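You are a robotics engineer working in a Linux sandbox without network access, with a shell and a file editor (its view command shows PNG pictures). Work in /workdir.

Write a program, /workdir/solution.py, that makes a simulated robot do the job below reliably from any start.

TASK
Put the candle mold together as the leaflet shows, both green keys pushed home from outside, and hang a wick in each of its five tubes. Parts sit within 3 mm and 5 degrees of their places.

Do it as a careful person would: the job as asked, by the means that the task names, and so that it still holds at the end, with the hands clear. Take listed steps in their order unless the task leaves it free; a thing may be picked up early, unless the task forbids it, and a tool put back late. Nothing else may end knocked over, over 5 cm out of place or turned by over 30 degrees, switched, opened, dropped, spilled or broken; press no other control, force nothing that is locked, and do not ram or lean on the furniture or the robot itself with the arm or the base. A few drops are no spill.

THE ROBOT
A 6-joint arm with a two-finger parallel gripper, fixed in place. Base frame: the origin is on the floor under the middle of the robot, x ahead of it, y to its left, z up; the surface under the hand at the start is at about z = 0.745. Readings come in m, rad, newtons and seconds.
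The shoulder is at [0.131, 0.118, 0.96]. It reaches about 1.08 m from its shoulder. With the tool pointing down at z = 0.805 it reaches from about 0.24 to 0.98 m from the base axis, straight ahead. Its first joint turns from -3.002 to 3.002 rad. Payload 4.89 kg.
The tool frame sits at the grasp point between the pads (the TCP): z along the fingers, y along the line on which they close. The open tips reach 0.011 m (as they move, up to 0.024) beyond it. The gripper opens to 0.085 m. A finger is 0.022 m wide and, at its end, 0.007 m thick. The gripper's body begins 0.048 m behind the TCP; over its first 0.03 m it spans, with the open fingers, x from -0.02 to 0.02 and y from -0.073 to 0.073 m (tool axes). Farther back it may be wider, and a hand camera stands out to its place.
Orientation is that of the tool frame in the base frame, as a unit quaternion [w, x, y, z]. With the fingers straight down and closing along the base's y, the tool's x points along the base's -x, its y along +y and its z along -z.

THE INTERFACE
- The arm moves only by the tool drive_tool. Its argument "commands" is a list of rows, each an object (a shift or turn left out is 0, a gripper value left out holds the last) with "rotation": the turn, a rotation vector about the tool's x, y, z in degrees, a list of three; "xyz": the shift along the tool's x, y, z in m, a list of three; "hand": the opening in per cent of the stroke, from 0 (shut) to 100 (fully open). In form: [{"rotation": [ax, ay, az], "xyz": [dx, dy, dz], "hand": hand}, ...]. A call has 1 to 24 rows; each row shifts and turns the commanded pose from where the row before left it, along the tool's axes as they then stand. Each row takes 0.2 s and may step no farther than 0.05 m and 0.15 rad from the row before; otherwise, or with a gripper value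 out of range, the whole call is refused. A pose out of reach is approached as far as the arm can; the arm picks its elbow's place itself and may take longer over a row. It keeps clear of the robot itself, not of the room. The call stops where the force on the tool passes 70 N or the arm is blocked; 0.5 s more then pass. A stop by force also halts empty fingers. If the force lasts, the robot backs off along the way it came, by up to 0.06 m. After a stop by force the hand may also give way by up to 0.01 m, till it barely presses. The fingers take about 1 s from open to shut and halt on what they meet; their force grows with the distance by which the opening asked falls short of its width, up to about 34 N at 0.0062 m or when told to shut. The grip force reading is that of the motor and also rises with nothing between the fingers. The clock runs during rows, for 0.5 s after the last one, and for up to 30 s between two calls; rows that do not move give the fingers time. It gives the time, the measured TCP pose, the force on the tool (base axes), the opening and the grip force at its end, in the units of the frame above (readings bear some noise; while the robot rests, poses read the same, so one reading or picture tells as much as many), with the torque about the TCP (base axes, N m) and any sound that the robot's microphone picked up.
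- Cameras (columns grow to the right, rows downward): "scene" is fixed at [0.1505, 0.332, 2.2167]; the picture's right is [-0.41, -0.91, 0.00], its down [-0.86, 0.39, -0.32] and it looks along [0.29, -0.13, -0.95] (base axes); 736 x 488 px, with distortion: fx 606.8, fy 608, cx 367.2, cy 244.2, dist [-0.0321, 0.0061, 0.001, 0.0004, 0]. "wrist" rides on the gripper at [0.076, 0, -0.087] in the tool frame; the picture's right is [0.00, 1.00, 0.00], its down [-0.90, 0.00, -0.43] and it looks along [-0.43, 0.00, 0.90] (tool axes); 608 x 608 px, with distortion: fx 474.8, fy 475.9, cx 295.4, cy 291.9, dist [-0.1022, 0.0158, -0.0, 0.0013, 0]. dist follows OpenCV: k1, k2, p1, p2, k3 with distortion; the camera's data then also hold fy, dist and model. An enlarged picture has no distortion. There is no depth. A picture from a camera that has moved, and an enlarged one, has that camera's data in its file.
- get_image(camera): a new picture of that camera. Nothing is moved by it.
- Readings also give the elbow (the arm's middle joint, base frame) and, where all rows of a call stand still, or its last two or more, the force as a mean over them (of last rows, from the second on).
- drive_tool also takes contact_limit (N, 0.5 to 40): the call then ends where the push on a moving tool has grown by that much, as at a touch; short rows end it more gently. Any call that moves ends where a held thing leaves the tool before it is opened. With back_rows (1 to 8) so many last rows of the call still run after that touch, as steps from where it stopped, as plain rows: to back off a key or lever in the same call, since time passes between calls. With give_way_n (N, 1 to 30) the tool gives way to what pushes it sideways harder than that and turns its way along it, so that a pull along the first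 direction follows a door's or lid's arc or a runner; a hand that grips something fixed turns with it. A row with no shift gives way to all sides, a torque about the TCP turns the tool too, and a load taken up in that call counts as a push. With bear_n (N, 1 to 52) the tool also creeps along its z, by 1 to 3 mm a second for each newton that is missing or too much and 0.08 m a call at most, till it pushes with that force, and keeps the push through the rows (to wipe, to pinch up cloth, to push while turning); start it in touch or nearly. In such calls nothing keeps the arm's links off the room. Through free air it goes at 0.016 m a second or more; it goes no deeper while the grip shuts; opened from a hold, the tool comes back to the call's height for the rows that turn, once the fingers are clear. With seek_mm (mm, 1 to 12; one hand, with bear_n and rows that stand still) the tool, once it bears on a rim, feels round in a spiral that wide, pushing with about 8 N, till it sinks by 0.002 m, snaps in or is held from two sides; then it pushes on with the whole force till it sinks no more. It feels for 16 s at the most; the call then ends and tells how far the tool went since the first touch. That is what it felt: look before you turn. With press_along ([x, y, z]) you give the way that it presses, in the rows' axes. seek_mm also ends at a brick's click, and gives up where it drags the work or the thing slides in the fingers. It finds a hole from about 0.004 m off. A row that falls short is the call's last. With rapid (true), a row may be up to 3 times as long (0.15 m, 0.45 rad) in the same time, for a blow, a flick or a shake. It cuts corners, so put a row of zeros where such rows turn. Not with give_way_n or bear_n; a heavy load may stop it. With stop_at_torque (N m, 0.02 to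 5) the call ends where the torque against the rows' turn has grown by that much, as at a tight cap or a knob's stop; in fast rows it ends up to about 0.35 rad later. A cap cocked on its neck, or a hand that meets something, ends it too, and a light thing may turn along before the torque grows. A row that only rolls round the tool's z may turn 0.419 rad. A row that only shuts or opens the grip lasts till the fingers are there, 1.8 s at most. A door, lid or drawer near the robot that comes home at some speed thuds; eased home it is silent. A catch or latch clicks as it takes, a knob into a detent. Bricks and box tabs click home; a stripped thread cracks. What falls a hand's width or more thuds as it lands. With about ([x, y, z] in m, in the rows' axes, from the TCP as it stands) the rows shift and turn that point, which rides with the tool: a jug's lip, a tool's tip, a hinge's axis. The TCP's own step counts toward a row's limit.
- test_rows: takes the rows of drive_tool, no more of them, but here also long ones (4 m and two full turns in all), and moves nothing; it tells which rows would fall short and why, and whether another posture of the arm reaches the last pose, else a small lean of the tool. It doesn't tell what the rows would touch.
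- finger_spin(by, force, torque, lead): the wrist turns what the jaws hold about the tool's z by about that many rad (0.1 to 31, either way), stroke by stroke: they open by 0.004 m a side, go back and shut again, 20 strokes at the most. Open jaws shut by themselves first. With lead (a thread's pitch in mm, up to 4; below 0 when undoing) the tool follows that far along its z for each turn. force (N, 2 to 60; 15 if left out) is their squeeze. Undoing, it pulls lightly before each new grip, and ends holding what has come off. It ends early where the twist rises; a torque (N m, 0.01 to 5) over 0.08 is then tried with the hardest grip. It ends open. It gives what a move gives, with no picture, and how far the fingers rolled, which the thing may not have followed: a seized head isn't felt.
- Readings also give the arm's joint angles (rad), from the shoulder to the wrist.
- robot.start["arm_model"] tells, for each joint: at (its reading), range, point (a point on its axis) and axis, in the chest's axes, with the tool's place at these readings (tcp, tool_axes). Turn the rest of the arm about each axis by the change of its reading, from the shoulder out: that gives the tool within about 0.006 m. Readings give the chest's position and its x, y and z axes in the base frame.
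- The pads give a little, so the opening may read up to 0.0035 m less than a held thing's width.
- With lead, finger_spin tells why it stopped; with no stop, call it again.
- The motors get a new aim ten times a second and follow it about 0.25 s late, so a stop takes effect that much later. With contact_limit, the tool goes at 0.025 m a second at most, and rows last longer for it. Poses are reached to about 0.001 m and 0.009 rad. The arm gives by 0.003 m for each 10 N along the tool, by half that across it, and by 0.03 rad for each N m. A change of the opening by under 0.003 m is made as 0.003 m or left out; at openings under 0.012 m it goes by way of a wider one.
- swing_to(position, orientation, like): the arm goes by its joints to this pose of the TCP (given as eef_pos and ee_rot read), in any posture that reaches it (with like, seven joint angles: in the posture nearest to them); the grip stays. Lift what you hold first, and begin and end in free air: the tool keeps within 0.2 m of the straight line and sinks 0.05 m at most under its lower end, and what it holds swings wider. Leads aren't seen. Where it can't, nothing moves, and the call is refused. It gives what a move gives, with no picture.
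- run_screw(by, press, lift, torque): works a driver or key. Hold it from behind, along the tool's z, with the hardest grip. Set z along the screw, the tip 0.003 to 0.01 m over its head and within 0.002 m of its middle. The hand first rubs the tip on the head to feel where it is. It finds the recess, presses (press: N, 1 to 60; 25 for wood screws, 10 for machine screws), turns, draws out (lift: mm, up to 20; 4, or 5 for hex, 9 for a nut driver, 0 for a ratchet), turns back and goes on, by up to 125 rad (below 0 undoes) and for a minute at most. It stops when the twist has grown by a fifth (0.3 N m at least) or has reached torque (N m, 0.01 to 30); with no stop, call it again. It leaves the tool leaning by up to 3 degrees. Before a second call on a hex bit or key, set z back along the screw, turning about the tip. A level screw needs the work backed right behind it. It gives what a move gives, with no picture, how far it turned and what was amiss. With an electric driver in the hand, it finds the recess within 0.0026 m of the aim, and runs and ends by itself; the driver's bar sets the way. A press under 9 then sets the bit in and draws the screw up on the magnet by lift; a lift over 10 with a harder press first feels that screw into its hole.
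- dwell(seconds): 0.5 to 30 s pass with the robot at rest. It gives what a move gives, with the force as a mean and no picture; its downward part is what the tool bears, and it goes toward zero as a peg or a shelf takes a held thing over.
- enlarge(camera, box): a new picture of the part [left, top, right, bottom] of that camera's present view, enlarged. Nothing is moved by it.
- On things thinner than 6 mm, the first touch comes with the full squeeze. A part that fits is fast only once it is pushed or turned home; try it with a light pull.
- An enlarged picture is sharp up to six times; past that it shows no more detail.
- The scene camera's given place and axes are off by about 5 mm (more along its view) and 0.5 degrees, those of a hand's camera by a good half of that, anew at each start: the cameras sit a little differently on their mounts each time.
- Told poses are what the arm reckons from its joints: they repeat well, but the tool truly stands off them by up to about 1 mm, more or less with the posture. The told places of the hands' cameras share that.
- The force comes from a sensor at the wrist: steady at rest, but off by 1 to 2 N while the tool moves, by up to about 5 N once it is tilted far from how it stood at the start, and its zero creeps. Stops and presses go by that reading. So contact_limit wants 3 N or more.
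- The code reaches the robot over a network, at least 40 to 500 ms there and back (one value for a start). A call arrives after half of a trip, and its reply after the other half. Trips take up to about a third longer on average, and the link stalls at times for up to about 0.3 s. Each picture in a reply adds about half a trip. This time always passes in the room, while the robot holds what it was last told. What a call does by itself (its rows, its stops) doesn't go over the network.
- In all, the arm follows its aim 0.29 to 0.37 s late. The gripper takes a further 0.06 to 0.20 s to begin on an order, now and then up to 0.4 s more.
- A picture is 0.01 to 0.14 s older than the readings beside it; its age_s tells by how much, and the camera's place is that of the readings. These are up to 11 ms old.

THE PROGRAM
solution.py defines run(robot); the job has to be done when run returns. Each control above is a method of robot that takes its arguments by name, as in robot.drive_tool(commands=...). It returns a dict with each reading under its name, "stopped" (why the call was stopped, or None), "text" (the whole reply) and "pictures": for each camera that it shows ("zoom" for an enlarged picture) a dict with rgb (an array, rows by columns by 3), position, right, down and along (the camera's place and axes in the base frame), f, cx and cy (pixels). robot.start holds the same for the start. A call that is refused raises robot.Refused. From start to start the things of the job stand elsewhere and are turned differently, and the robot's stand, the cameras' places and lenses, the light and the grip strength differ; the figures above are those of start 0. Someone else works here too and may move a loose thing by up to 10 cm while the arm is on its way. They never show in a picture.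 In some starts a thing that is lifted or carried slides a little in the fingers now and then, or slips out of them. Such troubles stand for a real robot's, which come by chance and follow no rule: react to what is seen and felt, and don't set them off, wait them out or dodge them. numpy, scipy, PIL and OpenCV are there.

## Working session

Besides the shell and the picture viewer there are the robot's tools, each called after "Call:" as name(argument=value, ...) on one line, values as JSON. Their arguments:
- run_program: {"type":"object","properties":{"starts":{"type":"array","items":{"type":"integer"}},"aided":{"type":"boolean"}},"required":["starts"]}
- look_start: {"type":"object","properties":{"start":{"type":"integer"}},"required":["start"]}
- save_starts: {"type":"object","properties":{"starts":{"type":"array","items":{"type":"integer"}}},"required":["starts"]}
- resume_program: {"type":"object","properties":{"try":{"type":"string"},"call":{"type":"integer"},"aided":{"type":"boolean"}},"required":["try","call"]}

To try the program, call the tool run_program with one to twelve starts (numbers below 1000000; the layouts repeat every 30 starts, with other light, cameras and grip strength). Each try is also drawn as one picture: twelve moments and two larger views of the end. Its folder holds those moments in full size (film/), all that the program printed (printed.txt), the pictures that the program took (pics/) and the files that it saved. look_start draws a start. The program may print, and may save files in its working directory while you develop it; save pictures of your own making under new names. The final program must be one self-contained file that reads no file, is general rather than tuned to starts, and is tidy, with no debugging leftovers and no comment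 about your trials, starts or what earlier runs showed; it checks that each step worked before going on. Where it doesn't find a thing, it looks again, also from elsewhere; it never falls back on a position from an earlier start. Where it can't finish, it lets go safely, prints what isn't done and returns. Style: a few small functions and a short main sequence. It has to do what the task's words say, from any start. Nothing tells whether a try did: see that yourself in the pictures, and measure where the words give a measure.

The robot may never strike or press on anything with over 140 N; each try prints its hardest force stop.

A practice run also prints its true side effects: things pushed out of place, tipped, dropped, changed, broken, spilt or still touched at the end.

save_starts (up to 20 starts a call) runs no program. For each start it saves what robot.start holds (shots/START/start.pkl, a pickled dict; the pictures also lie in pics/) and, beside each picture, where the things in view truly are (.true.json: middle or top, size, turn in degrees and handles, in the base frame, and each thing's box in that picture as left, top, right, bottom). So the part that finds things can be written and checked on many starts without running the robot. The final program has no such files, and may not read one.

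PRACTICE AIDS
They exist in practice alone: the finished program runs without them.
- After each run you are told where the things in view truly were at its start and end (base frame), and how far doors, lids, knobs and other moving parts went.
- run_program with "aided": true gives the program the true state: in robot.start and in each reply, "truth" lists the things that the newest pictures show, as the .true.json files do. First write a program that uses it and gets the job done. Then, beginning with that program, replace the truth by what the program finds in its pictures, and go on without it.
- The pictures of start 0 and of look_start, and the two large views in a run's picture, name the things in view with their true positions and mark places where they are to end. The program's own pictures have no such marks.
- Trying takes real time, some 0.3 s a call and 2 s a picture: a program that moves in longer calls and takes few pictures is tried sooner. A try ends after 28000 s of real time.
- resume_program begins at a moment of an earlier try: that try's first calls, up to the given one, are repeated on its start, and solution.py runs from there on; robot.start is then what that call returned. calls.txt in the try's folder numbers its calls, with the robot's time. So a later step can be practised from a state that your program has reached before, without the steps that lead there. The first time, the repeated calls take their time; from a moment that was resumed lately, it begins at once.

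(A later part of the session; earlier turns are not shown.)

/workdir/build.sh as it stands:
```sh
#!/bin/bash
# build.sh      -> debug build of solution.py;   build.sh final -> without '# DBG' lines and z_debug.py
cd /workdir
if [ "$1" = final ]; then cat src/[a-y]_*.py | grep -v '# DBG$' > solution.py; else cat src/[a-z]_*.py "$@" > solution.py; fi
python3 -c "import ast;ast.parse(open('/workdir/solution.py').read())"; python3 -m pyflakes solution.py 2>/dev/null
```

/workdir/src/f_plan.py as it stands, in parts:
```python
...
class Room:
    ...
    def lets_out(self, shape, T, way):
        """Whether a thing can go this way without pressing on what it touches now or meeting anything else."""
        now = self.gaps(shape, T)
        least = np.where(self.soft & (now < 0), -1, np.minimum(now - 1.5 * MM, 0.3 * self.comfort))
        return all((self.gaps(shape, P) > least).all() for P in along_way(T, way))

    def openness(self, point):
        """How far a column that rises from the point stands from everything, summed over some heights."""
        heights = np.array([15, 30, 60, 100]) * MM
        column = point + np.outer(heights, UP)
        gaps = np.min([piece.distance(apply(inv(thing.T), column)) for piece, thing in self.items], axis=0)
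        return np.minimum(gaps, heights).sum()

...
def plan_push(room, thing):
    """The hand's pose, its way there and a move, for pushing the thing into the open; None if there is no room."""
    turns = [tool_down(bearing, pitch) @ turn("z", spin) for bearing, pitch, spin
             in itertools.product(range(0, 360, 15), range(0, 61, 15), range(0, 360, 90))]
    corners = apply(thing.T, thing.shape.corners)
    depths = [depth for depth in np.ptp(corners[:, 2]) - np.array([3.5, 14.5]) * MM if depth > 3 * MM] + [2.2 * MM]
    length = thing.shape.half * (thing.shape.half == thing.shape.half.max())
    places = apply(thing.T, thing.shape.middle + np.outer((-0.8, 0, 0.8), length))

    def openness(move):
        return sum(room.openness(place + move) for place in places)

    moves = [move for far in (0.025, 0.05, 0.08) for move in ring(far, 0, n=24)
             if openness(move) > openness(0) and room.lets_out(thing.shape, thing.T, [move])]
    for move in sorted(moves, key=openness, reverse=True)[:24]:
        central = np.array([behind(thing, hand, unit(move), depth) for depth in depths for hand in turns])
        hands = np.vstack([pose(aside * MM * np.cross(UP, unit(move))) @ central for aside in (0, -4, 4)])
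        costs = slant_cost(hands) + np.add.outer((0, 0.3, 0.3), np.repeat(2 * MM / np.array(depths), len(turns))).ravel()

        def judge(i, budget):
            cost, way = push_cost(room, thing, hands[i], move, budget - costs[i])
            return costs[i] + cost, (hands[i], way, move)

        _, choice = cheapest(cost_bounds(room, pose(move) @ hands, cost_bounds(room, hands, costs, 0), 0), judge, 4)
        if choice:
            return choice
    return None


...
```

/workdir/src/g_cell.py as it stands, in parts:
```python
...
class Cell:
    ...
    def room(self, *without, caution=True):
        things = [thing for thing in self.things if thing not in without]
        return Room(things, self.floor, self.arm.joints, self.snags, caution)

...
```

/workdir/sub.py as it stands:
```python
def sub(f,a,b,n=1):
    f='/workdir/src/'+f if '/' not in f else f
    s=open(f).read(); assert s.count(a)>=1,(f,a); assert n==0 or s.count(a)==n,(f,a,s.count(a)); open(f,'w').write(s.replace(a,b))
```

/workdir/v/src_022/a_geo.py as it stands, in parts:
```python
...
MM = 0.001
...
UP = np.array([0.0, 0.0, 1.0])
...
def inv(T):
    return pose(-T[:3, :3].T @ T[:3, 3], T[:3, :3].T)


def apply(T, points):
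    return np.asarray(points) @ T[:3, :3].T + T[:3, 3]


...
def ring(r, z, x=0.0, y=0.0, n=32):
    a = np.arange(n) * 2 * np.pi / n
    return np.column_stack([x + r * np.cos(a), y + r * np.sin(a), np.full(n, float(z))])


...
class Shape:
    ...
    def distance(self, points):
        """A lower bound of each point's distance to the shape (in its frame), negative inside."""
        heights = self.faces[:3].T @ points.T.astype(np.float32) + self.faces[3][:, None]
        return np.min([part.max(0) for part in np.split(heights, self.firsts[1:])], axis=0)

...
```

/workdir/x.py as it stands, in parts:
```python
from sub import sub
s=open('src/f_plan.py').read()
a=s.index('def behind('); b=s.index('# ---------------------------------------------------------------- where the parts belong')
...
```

```bash
cd /workdir; cat src/h_work.py src/y_main.py src/z_debug.py
```

```text
# ---------------------------------------------------------------- picking and placing

def pick(cell, plan):
    """Takes the thing, lifts it over everything and checks that it is in the fingers."""
    arm, thing, (_, G, width, _) = cell.arm, plan.thing, plan.grasp
    *low, top = plan.way
    near = (low[-1] if low else 0) + 35 * MM * UP

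    def at(offset):
        return pose(offset) @ thing.T @ plan.pinch

    def give_up(reason):
        cell.snags += [at(np.zeros(3))] * 2
        cell.forget(thing)
        arm.grip(plan.opening)
        raise Trouble(f"the fingers {reason} the {thing.kind}")

    arm.grip(plan.opening)
    cell.travel(at(top))
    cell.check(thing)
    arm.go(at(near), step=20 * MM)
    cell.check(thing)
    for offset, before in zip([*low[::-1], np.zeros(3)], [top, *low[::-1]]):
        cell.way_back.append(at(before))
        if not arm.follow([at(offset)], 5 * MM, contact_limit=6):
            give_up("met something on their way to")
    x, _, z = (inv(arm.hand) @ at(np.zeros(3)))[:3, 3]
    excess = arm.grip(width - SQUEEZE) - width
    skewed = min(gap(spin @ G, plan.pinch)[1] for spin in spins(thing.kind)) > 5
    log("  gripped %.1f of %.1f, off %.1f %.1f" % (arm.width / MM, width / MM, x / MM, z / MM), level=1)  # DBG
    if not (MM - SQUEEZE if thing.kind == "cup" else -4.5 * MM) < excess < (4.5 if skewed else 2.5) * MM:
        give_up("did not close on")
    cell.things.remove(thing)
    thing.T = cell.taken = shift(x, 0, z) @ inv(plan.pinch if excess > 1.2 * MM else G)
    cell.held, cell.width = thing, width
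    cell.snags.append(arm.hand)
    cell.rise()
    cell.look()
    cell.snags.pop()


def lower_in(cell, goal, seat):
    """Lets the held thing down till it touches; returns whether the hand got to the seat.
    A tenon that stops on its bevel needs a firmer push."""
    arm = cell.arm
    arm.go(shift(z=goal.depth + 5 * MM) @ seat, step=8 * MM)
    if goal.depth < 20 * MM or arm.follow([shift(z=8 * MM) @ seat], 4 * MM, contact_limit=6):
        arm.follow([shift(z=0 if goal.drop else -5 * MM) @ seat], 1.5 * MM, contact_limit=6)
    if goal.kind in ("post", "plate") and 4 * MM < arm.hand[2, 3] - seat[2, 3] < goal.depth - 0.7 * MM:
        log("  firm push from %.1f" % ((arm.hand[2, 3] - seat[2, 3]) / MM), level=1)  # DBG
        arm.follow([shift(z=-1 * MM) @ seat], 1.5 * MM, contact_limit=16)
    log("  home: short by %.1f" % ((arm.hand[2, 3] - seat[2, 3]) / MM), "F", arm.force, "stopped" if arm.stopped else "", level=1)  # DBG
    return abs(arm.hand[2, 3] - seat[2, 3]) < 4.3 * MM


def slide_in(cell, goal, seat):
    """Feels for the plate with the key, then pushes the key along it; returns whether the hand got to the seat."""
    arm, inward = cell.arm, goal.T[:3, 0]
    arm.go(pose(goal.entry + 6 * MM * UP) @ seat, step=8 * MM)
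    arm.follow([pose(goal.entry - 5 * MM * UP) @ seat], 0.7 * MM, contact_limit=3)
    seat = shift(z=arm.hand[2, 3] + 0.8 * MM - seat[2, 3]) @ seat
    log("  touch %.1f" % ((seat[2, 3] - (goal.T @ inv(cell.held.T))[2, 3]) / MM - 0.8), level=1)  # DBG
    cell.way_back = [pose(goal.entry + MM * UP) @ seat]
    arm.follow([*cell.way_back, pose(0.85 * goal.entry) @ seat, pose(2 * MM * inward) @ seat], 1.5 * MM, contact_limit=7)
    log("  home: short by %.1f" % ((seat[:3, 3] - arm.hand[:3, 3]) @ inward / MM), "F", arm.force, "stopped" if arm.stopped else "", level=1)  # DBG
    return (seat[:3, 3] - arm.hand[:3, 3]) @ inward < 2 * MM


def sight(cell, goal):
    """Measures the held thing and the goal's anchor afresh; returns False if that had to be searched for."""
    view = cell.look()
    if goal.anchor is None or cell.track_anchor(goal.anchor, view):
        return True
    cell.find_again(goal.anchor)
    return False


def approach(cell, goal, from_afar):
    """Brings the held thing just over the goal, with looks on the way; returns whether all is ready there."""
    def over(offset):
        return pose(goal.entry + offset) @ goal.T @ inv(cell.held.T)

    if from_afar:
        lift, aside = headroom(cell.held.shape, goal.T), -0.15 * goal.T[:3, 1] * np.sign(goal.T[:3, 1] @ goal.T[:3, 3])
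        for offset in [lift + aside + 0.06 * UP, lift] if goal.kind == "plate" else [lift]:
            cell.travel(over(offset))
            if not sight(cell, goal):
                return False
    cell.arm.go(*cell.way_back, over((goal.depth + (28 if goal.slides else 18) * MM) * UP), step=20 * MM)
    cell.way_back = []
    return sight(cell, goal) and place_cost(cell.room(caution=False), goal, goal.T @ inv(cell.held.T), cell.width, 6) < 6


def place(cell, goals):
    """Sets the held thing down at the best of the goals and checks that it stays there."""
    thing, tried = cell.held, None
    for nudge in np.array([(0, 0, 0), (0, 0, 0), (0, 1.5, 0), (0, -1.5, 0), (1.5, 0, 0), (-1.5, 0, 0)]) * MM:
        choices = (best_goal(cell.room(caution=caution), goals, inv(thing.T), cell.width, 6)[1] for caution in (True, False))
        goal = next(filter(None, choices), None)
        if goal is None:
            raise Trouble(f"the {thing.kind} cannot be set down as it sits in the fingers")
        tried = goal if approach(cell, goal, goal is not tried) else None
        if tried and (slide_in if goal.slides else lower_in)(cell, goal, goal.T @ pose(nudge) @ inv(thing.T)):
            return release(cell, goal)
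    raise Trouble(f"the {thing.kind} does not go in")


def release(cell, goal):
    arm, thing = cell.arm, cell.held
    cell.feel()
    cell.held, cell.way_back, thing.T = None, [], shift(z=-goal.drop) @ goal.T
    cell.things.append(thing)
    arm.grip(cell.width + RELEASE)
    arm.go(shift(z=45 * MM) @ arm.aim, step=10 * MM)
    cell.confirm(thing)
    log("  set down", describe(thing), (inv(cell.base.T) @ thing.T)[:3, 3] / MM, "%.1f deg" % gap(thing.T, goal.T)[1])  # DBG
    cell.claim(thing)
    cell.rise()


def push_home(cell, key):
    """Pushes a key that sits in its post up to the tenon, from outside, with the side of the shut fingers."""
    arm, room, out = cell.arm, cell.room(key), -key.proud - 6 * MM

    def at(x, z, bearing):
        return key.T @ shift(x - 23.4 * MM, 0, z + 4 * MM + fingertip(0)) @ tool_down(bearing)

    lift = CEILING + 6 * MM - key.T[2, 3]
    bearings = [bearing for bearing in (180, 0) if room.reaches(at(out, 0, bearing), at(out, lift, bearing))]
    if not bearings:
        raise Trouble("the key is out of reach")
    bearing = min(bearings, key=lambda bearing: round(min(room.crowding([at(out, 0, bearing)], 0), 9), 1))
    arm.grip(0)
    cell.travel(at(out, lift, bearing))
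    if not cell.track_anchor(cell.base, cell.look()):
        return cell.find_again(cell.base)
    cell.way_back = [at(out, lift, bearing)]
    arm.go(at(out, 25 * MM, bearing), step=20 * MM)
    arm.go(at(out, 0, bearing), step=5 * MM, contact_limit=6)
    arm.follow([at(2.5 * MM, 0, bearing)], 1.5 * MM, contact_limit=5)
    log("  pushed to %.1f" % ((inv(key.T) @ arm.hand)[0, 3] / MM + 23.4), "F", arm.force, arm.stopped or "")  # DBG
    arm.go(at(-4 * MM, 0, bearing), step=1.5 * MM)
    key.proud, key.pushes = None, key.pushes + 1
    cell.rise()


def push(cell, thing, hand, way, move):
    """Lowers the shut fingertips behind the thing and pushes it along."""
    arm = cell.arm
    *low, top = way
    arm.grip(0)
    cell.travel(pose(top) @ hand)
    cell.check(thing)
    cell.forget(thing)
    cell.way_back = [pose(offset) @ hand for offset in way[::-1]]
    arm.go(pose(low[-1] if low else 35 * MM * UP) @ hand, step=20 * MM)
    arm.go(hand, step=5 * MM, contact_limit=6)
    arm.follow([pose(move) @ hand], 4 * MM, contact_limit=6)
    end = pose(-4 * MM * unit(move)) @ arm.aim
    cell.way_back = [*(pose(offset) @ end for offset in way[::-1]), end]
    cell.rise()


def put_down(cell):
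    """Lowers whatever is in the fingers onto the barest part of the table, and lets go."""
    arm, spot = cell.arm, bare_spot(cell)
    cell.rise()
    hand = turn("z", heading(spot) - heading(arm.aim[:3, 3])) @ arm.aim
    cell.travel(pose(spot * (1, 1, 0) - (hand @ cell.held.T)[:3, 3] * (1, 1, 0)) @ hand)
    height = cell.headway(arm.aim) + CEILING - cell.floor
    if arm.follow([shift(z=25 * MM - height) @ arm.aim], 5 * MM, contact_limit=6):
        arm.follow([shift(z=-40 * MM) @ arm.aim], 1.5 * MM, contact_limit=4)
    cell.held = None
    cell.clues.insert(0, spot)
    arm.grip(cell.width + SLACK)
    cell.rise()


# ---------------------------------------------------------------- choosing what to do next

def mold_goals(cell, kind):
    slots = cell.open_slots(kind)
    return [goal for slot in (slots if kind in ("post", "key") else slots[:1])
            for goal in slot_goals(kind, cell.base, slot)]


def rack_goals(cell, kind):
    """The empty holes of the rack for tubes or for wicks."""
    tray = cell.every(f"{kind} tray")[0]
    seats = [shift(0, y * MM, (4 if kind == "tube" else 98) * MM) for y in RACK]
    empty = [seat for seat in seats
             if all(np.linalg.norm((thing.middle - (tray.T @ seat)[:3, 3])[:2]) > 30 * MM for thing in cell.things if thing.loose)]
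    return [Goal(kind, tray, seat @ spin, 0, DEPTH[kind], drop)
            for seat in empty for spin in spins(kind)[::2] for drop in DROPS.get(kind, (0,))]


def bare_spot(cell):
    """The barest part of the table between the trays' fronts."""
    left, right = (tray.T for tray in cell.trays)
    spots = np.vstack([np.linspace(apply(left, (x, 0.1, 0)), apply(right, (x, -0.1, 0)), 25)
                       for x in np.arange(-0.32, -0.1, 0.03)])
    room = np.min([thing.shape.distance(apply(inv(thing.T), spots)) for thing in cell.things], axis=0)
    merit = room.clip(None, 0.12) + np.linalg.norm(spots[:, :2], axis=1).clip(None, 0.48) * 0.3
    return spots[(merit - 0.02 * np.linalg.norm(spots - cell.base.middle, axis=1)).argmax()]


def table_goals(cell, kind, rests, cost=0.0):
    """Places on the barest part of the table, for each of the rests (turns of the upright thing)."""
    spot, goals = bare_spot(cell), []
    for rest in rests:
        corners = apply(rest, SHAPES[kind].corners)
        seat = pose(-corners.mean(0) * (1, 1, 0) + (cell.floor - corners[:, 2].min()) * UP) @ rest
        goals += [Goal(kind, None, shift(*spot[:2]) @ turn("z", yaw) @ seat, cost) for yaw in range(0, 360, 30)]
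    return goals


def lying(cell, kind):
    return table_goals(cell, kind, [turn(*turned) for turned in LYING[kind]])


def toppling(cell, thing):
    """Places where the thing is let go tipped over, best by far, so that it falls onto another side."""
    now = pose(rot=thing.T[:3, :3])
    bearings = heading(now[:3, np.argmin(np.abs(now[2, :3]))]) + np.arange(0, 360, 90)
    return [goal for tip, cost in ((90, 0), (60, 1), (30, 2), (0, 2.5)) for bearing in bearings for goal
            in table_goals(cell, thing.kind, [turn("x", tip) @ turn("z", -bearing) @ now], cost + RANDOM.uniform(0, 0.5))]


def parking(cell, kind):
    """Places where a thing of this kind is out of the way and easy to take again."""
    return rack_goals(cell, kind) if kind in ("tube", "wick") else table_goals(cell, kind, [np.eye(4)])


def hindrance(cell, plan, other):
    """How much another thing is in the way of the plan's pick."""
    room, thing = Room([other], -1, cell.arm.joints, [], True), plan.thing
    hands = [thing.T @ plan.pinch, *along_way(thing.T @ plan.pinch, plan.way)]
    free = room.reaches(hands[0], hands[-1]) and room.lets_out(thing.shape, thing.T, plan.way)
    return room.crowding(hands, plan.opening) if free else np.inf


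def clearings(cell, thing, goals):
    """Tries for a move that takes away a part which keeps the thing from being brought to the goals."""
    for radius in (0.1, 0.4):
        others = [other for other in cell.things if other.loose and other is not thing and other.kind not in ("plate", "wick")
                  and np.linalg.norm((other.middle - thing.middle)[:2]) < radius]
        wish = others and plan_move(cell.room(thing, *others), thing, goals, 1.8)
        for other in sorted(others, key=lambda other: -hindrance(cell, wish, other)) if wish else ():
            for spots in (parking(cell, other.kind), lying(cell, other.kind)):
                if hindrance(cell, wish, other) > 0.2:
                    spots = [goal for goal in spots if hindrance(cell, wish, Thing(other.kind, goal.T)) < 0.05]
                    yield spots and plan_move(cell.room(other), other, spots, 1.8)


def stopovers(cell, goals, onward):
    """Those of the goals from which a thing can go on to one of the onward goals, made dearer the harder that is."""
    room, costs = cell.room(), []
    for goal in goals:
        budget = 2.4 if goal.kind == "wick" else 1.6
        twins = [cost for other, cost in zip(goals, costs) if alike(goal.kind, other.T, goal.T)]
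        plan = None if twins else plan_move(room, Thing(goal.kind, goal.T), onward, budget, gain=budget)
        costs.append(twins[0] if twins else plan.cost if plan else np.inf)
    for goal, cost in zip(goals, costs):
        goal.cost += 0.7 * (cost - min(costs)) if cost < np.inf else cost
    return [goal for goal in goals if goal.cost < np.inf]


def plans(cell, kind):
    """Tries for the next move that brings a thing of this kind nearer to the mold, the simplest and safest first."""
    loose = sorted((thing for thing in cell.every(kind) if thing.loose), key=lambda thing: not thing.upright)
    loose = [thing for thing in loose if (np.abs(apply(inv(cell.base.T), thing.middle)) < (0.135, 0.045, 1)).all()] or loose
    unsettled = [thing for thing in loose if not (thing.parked and thing.upright)]
    fallen = [thing for thing in loose if not thing.upright]

    def moves(things, goals, budget, tight=False):
        log("  tactic", len(things), len(goals), budget, tight)  # DBG
        return (plan_move(cell.room(thing), thing, goals, budget, tight) for thing in things if goals)

    home = mold_goals(cell, kind)
    yield from moves(loose, home, 0.5)
    yield from moves(loose, home, 1.6 if kind in ("tube", "post", "plate") else 0.9)
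    stand = stopovers(cell, parking(cell, kind), home)
    yield from moves(unsettled, stand, 1.2)
    yield from (plan for thing in unsettled for plan in clearings(cell, thing, home + stand))
    yield from moves(loose, home, 3)
    yield from moves(unsettled, stand, 3)
    lie = stopovers(cell, lying(cell, kind), home + stand) if fallen else []
    yield from moves(fallen, lie, 1.6)
    yield from (plan for thing in fallen if lie for plan in clearings(cell, thing, lie))
    yield from moves(fallen, lie, 3)
    yield from moves(unsettled, stand + lie if kind != "plate" else home, 5, tight=True)
    yield from (plan for thing in fallen for plan in moves([thing], toppling(cell, thing), 5))


def advance(cell, kind):
    """Brings a thing of this kind a step nearer to the mold."""
    for plan in filter(None, plans(cell, kind)):
        log("plan", describe(plan.thing), "cost %.2f" % plan.cost, "tip", apply(plan.grasp.G, (0, 0, fingertip(plan.grasp.width))) / MM, "slant %.0f" % angle(plan.grasp.G[:3, 2], -UP), "way", len(plan.way))  # DBG
        pick(cell, plan)
        place(cell, plan.goals)
        plan.thing.parked = True
        return
    loose = [thing for thing in cell.every(kind) if thing.loose]
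    for thing in loose:
        choice = (kind in ("cup", "key", "plate") or not thing.upright) and plan_push(cell.room(thing), thing)
        if choice:
            log("push", describe(thing), choice[2] / MM, "slant %.0f" % angle(choice[0][:3, 2], -UP))  # DBG
            return push(cell, thing, *choice)
    for thing in loose:
        cell.forget(thing)
    raise Trouble(f"no {kind} can be taken")


def free_hand(cell):
    """Ends with an empty hand over the table."""
    with contextlib.suppress(Trouble):
        if cell.held:
            cell.rise()
            cell.look()
            place(cell, parking(cell, cell.held.kind) + lying(cell, cell.held.kind))
    with contextlib.suppress(Trouble):
        cell.feel()
    if cell.held:
        put_down(cell)
    cell.rise()


# ---------------------------------------------------------------- the job

PATIENCE = 15


def assemble(cell):
    """Builds the mold step by step, and goes back to a step whose parts are not in their places."""
    checked, troubles, shaken = "cup", 0, False
    for _ in range(90):
        kind = next((kind for kind in SLOTS if cell.open_slots(kind)), None)
        proud = [key for key in cell.every("key") if key.proud is not None and not cell.open_slots("key")]
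        dump(cell)  # DBG
        try:
            if shaken:
                free_hand(cell)
                cell.search(SLOTS)
                shaken = False
            elif proud:
                push_home(cell, proud[0])
                checked = "key"
            elif kind != checked:
                cell.inspect()
                checked = kind
            elif kind is None:
                return
            else:
                cell.search([kind])
                advance(cell, kind)
        except Trouble as trouble:
            print(f"Setback: {trouble}.")
            log("TROUBLE", trouble)  # DBG
            dump(cell, "trouble%d" % troubles)  # DBG
            troubles, shaken = troubles + 1, True
            if troubles > PATIENCE:
                raise


def report(cell):
    undone = [f"{len(cell.open_slots(kind))} x {kind}" for kind in SLOTS if cell.open_slots(kind)]
    undone += ["a key is not pushed home" for key in cell.every("key") if key.proud is not None]
    print("Not done: " + ", ".join(undone) if undone else "The mold is together and all five wicks hang in it.")


def run(robot):
    cell = Cell(robot)
    try:
        cell.survey()
        assemble(cell)
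    except (Trouble, robot.Refused) as trouble:
        print(f"Giving up: {trouble}.")
        with contextlib.suppress(Trouble, robot.Refused):
            free_hand(cell)
    dump(cell, "end")  # DBG
    report(cell)


import os, base64, pickle, time, zlib
LOGF = open("log.txt", "a")
CALLS = [-1]
T0 = time.time()
np.set_printoptions(precision=1, suppress=True, linewidth=200)
def log(*a, level=0):
    print(*a, *(["[%.0fs #%d]" % (time.time() - T0, CALLS[0])] if level == 0 else []), flush=True, file=LOGF)
def describe(t):
    return "%s %s tilt %.0f slot %s" % (t.kind, np.round(t.middle / MM).astype(int).tolist(), angle(t.T[:3, 2], UP), t.slot)
def dump(cell, name=None):
    pickle.dump(dict(things=[(t.kind, t.T, t.shape.solids[0] if t.kind == "cloth" else None, t.slot) for t in cell.things],
                     parked=[t.parked for t in cell.things], proud=[t.proud for t in cell.things], joints=vars(cell.arm.joints), offsets=cell.arm.offsets[-12:], aim=cell.arm.aim,
                     held=cell.held and (cell.held.kind, cell.held.T), mount=cell.arm.mount, wood=cell.arm.wood, floor=cell.floor,
                     hand=cell.arm.hand, width=cell.arm.width, grip=cell.width, way_back=cell.way_back, clues=cell.clues, call=CALLS[0]),
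                open((name or "s%03d%s" % (CALLS[0], "b" if os.path.exists("s%03d.pkl" % CALLS[0]) else "")) + ".pkl", "wb"))
def restore(robot, text):
    D = pickle.loads(zlib.decompress(base64.b64decode(text)))
    Kinematics.__init__ = lambda self, start: vars(self).update(D["joints"])
    cell = Cell(robot)
    arm = cell.arm
    arm.mount, arm.wood, arm.offsets = D["mount"], D["wood"], D["offsets"]
    arm.note(robot.start)
    arm.aim = D["aim"] if D["aim"] is not None else arm.hand
    CALLS[0] = D["call"]
    for (k, T, c, slot), parked in zip(D["things"], D["parked"]):
        t = Thing(k, frame(T[:3, 3], T[:3, 2], T[:3, 0]), Shape([c * 1000], spacing=8) if c is not None else None)
        t.slot, t.parked = slot, parked
        t.proud = D["proud"][len(cell.things)] if "proud" in D else 0.002 if k == "key" and slot is not None else None
        cell.things.append(t)
    cell.base, cell.floor, cell.width, cell.way_back, cell.clues = cell.every("base")[0], D["floor"], D["grip"], D["way_back"], D["clues"]
    cell.held = D["held"] and Thing(*D["held"])
    cell.taken = D["held"] and D["held"][1]
    return cell
```

```bash
cd /workdir; cat t6.py
```

```text
# virtual run: plans all moves on a saved world (dataset start number, or RUN:DUMP) with ideal execution
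exec(open('/workdir/rd.py').read())
import types
def world(arg):
    cell=Cell.__new__(Cell)
    if ':' in arg:
        r,n=arg.split(':'); D=state(r,n); W=D['W']; J=Kinematics.__new__(Kinematics); vars(J).update(D['joints'])
        for t,p in zip(W,D['parked']): t.parked=p
    else:
        W=[Thing(k,T,Shape([c*1000],spacing=8) if c is not None else None) for k,T,c in load(f'v/world{arg}.pkl')]; J=Kinematics(load(f'shots/{arg}/start.pkl'))
    cell.snags=[]; cell.clues=[]; cell.things,cell.held,cell.arm=W,None,types.SimpleNamespace(joints=J); cell.base=cell.every('base')[0]; cell.floor=cell.base.T[2,3]-18*MM
    return cell
def save(cell,f):
    pickle.dump(dict(things=[(t.kind,t.T,t.shape.solids[0] if t.kind=='cloth' else None,t.slot) for t in cell.things],parked=[t.parked for t in cell.things],joints=vars(cell.arm.joints)),open(f,'wb'))
def log(*a,level=0): pass
def vstep(cell,kind):
    """one ideal step; returns a note or None"""
    t0=time.time(); p=next(filter(None,plans(cell,kind)),None)
    if p is None:
        for t in cell.every(kind):
            c=t.loose and (kind in ("cup","key","plate") or not t.upright) and plan_push(cell.room(t),t)
            if c:
                t.T=pose(c[2])@t.T
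                low=apply(t.T,t.shape.corners)[:,2].min()
                if cell.room(t).gaps(t.shape,t.T).min()>4*MM: t.T=shift(z=cell.floor-low)@t.T
                return 'PUSH %s %s s%.0f (%.0fs)'%(kind,np.round(c[2][:2]/MM),angle(c[0][:3,2],-UP),time.time()-t0)
        return None
    t=p.thing; c,g=best_goal(cell.room(t),p.goals,p.grasp.G,p.grasp.width,6)
    hand=t.T@p.pinch
    note='%s%s%s %.1f'%(t.kind,'' if t.upright else '~','' if g.slot is not None else '>rack' if g.anchor else '>stand' if g.T[2,2]>0.9 else '>lie',p.cost)
    if angle(hand[:3,2],-UP)>20: note+=' s%.0f'%angle(hand[:3,2],-UP)
    if len(p.way)>1: note+=' w%d'%len(p.way)
    if time.time()-t0>10: note+=' (%.0fs)'%(time.time()-t0)
    t.T=shift(z=-g.drop)@g.T; t.parked=True; cell.claim(t)
    if len(p.goals)==192:
        up=t.T[2,:3]; rs=[np.eye(4)]*(t.kind in('cup','key'))+[turn(*r) for r in LYING[t.kind]]; r=max(rs,key=lambda r:r[2,:3]@up)
        note+=' TOPPLE(%.0f off)'%angle(r[2,:3],up); t.T=table_goals(cell,t.kind,[r])[3].T; t.T=shift(*(g.T-t.T)[:2,3])@t.T
    return note
if __name__=='__main__':
  for arg in sys.argv[1:]:
    cell=world(arg); t00=time.time(); out=[]
    for _ in range(int(os.environ.get('N',45))):
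        kind=next((k for k in SLOTS if cell.open_slots(k)),None)
        if kind is None: break
        note=vstep(cell,kind); out.append(note or 'FAIL')
        if not note: save(cell,'v/fail_%s.pkl'%arg.replace(':','_')); break
    print(arg,'%.0fs:'%(time.time()-t00),', '.join(out),flush=True)
```

```bash
cd /workdir; export OMP_NUM_THREADS=1 OPENBLAS_NUM_THREADS=1
python3 - <<'E'
from sub import sub
sub('f_plan.py','''        heights = np.array([15, 30, 60, 100]) * MM
        column = point + np.outer(heights, UP)
        gaps = np.min([piece.distance(apply(inv(thing.T), column)) for piece, thing in self.items], axis=0)
        return np.minimum(gaps, heights).sum()''','''        heights = np.array([0, 15, 30, 60, 100]) * MM
        column = point + np.outer(heights, UP)
        gaps = np.min([piece.distance(apply(inv(thing.T), column)) for piece, thing in self.items], axis=0)
        return np.minimum(gaps, heights.clip(30 * MM)).sum()''')
sub('f_plan.py','''    moves = [move for far in (0.025, 0.05, 0.08) for move in ring(far, 0, n=24)
             if openness(move) > openness(0) and room.lets_out(thing.shape, thing.T, [move])]
''','''    moves = [move for far in (0.025, 0.05, 0.08) for move in ring(far, 0, n=24)
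             if room.lets_out(thing.shape, thing.T, [move])]
''')
E
./build.sh; (N=4 timeout 550 python3 t6.py v:s42b &  N=4 timeout 550 python3 t6.py v:k10 022_start43:s459; wait)
```

```text
v:k10 108s: PUSH key [-80.   0.] s45 (53s), key~>lie 0.6 (37s), key~>stand 1.4 s45 (17s), key 0.3
v:s42b 125s: PUSH tube [-80.   0.] s15 (54s), tube~>lie -0.0 (69s), tube~ 1.1 s44, wick 0.4
022_start43:s459 194s: tube~>lie 0.4 w2 (102s), tube~ 1.1 s44, tube~>lie 1.3 s32 (86s), tube~ 1.1 s44
```

```bash
cd /workdir; export OMP_NUM_THREADS=1 OPENBLAS_NUM_THREADS=1
rm -rf v/src_023; cp -r src v/src_023; ./build.sh; nohup python3 t6.py 0 2 4 8 11 12 13 16 10 > v/t6_023.txt 2>&1 &
sleep 1
```

```text
(no output)
```

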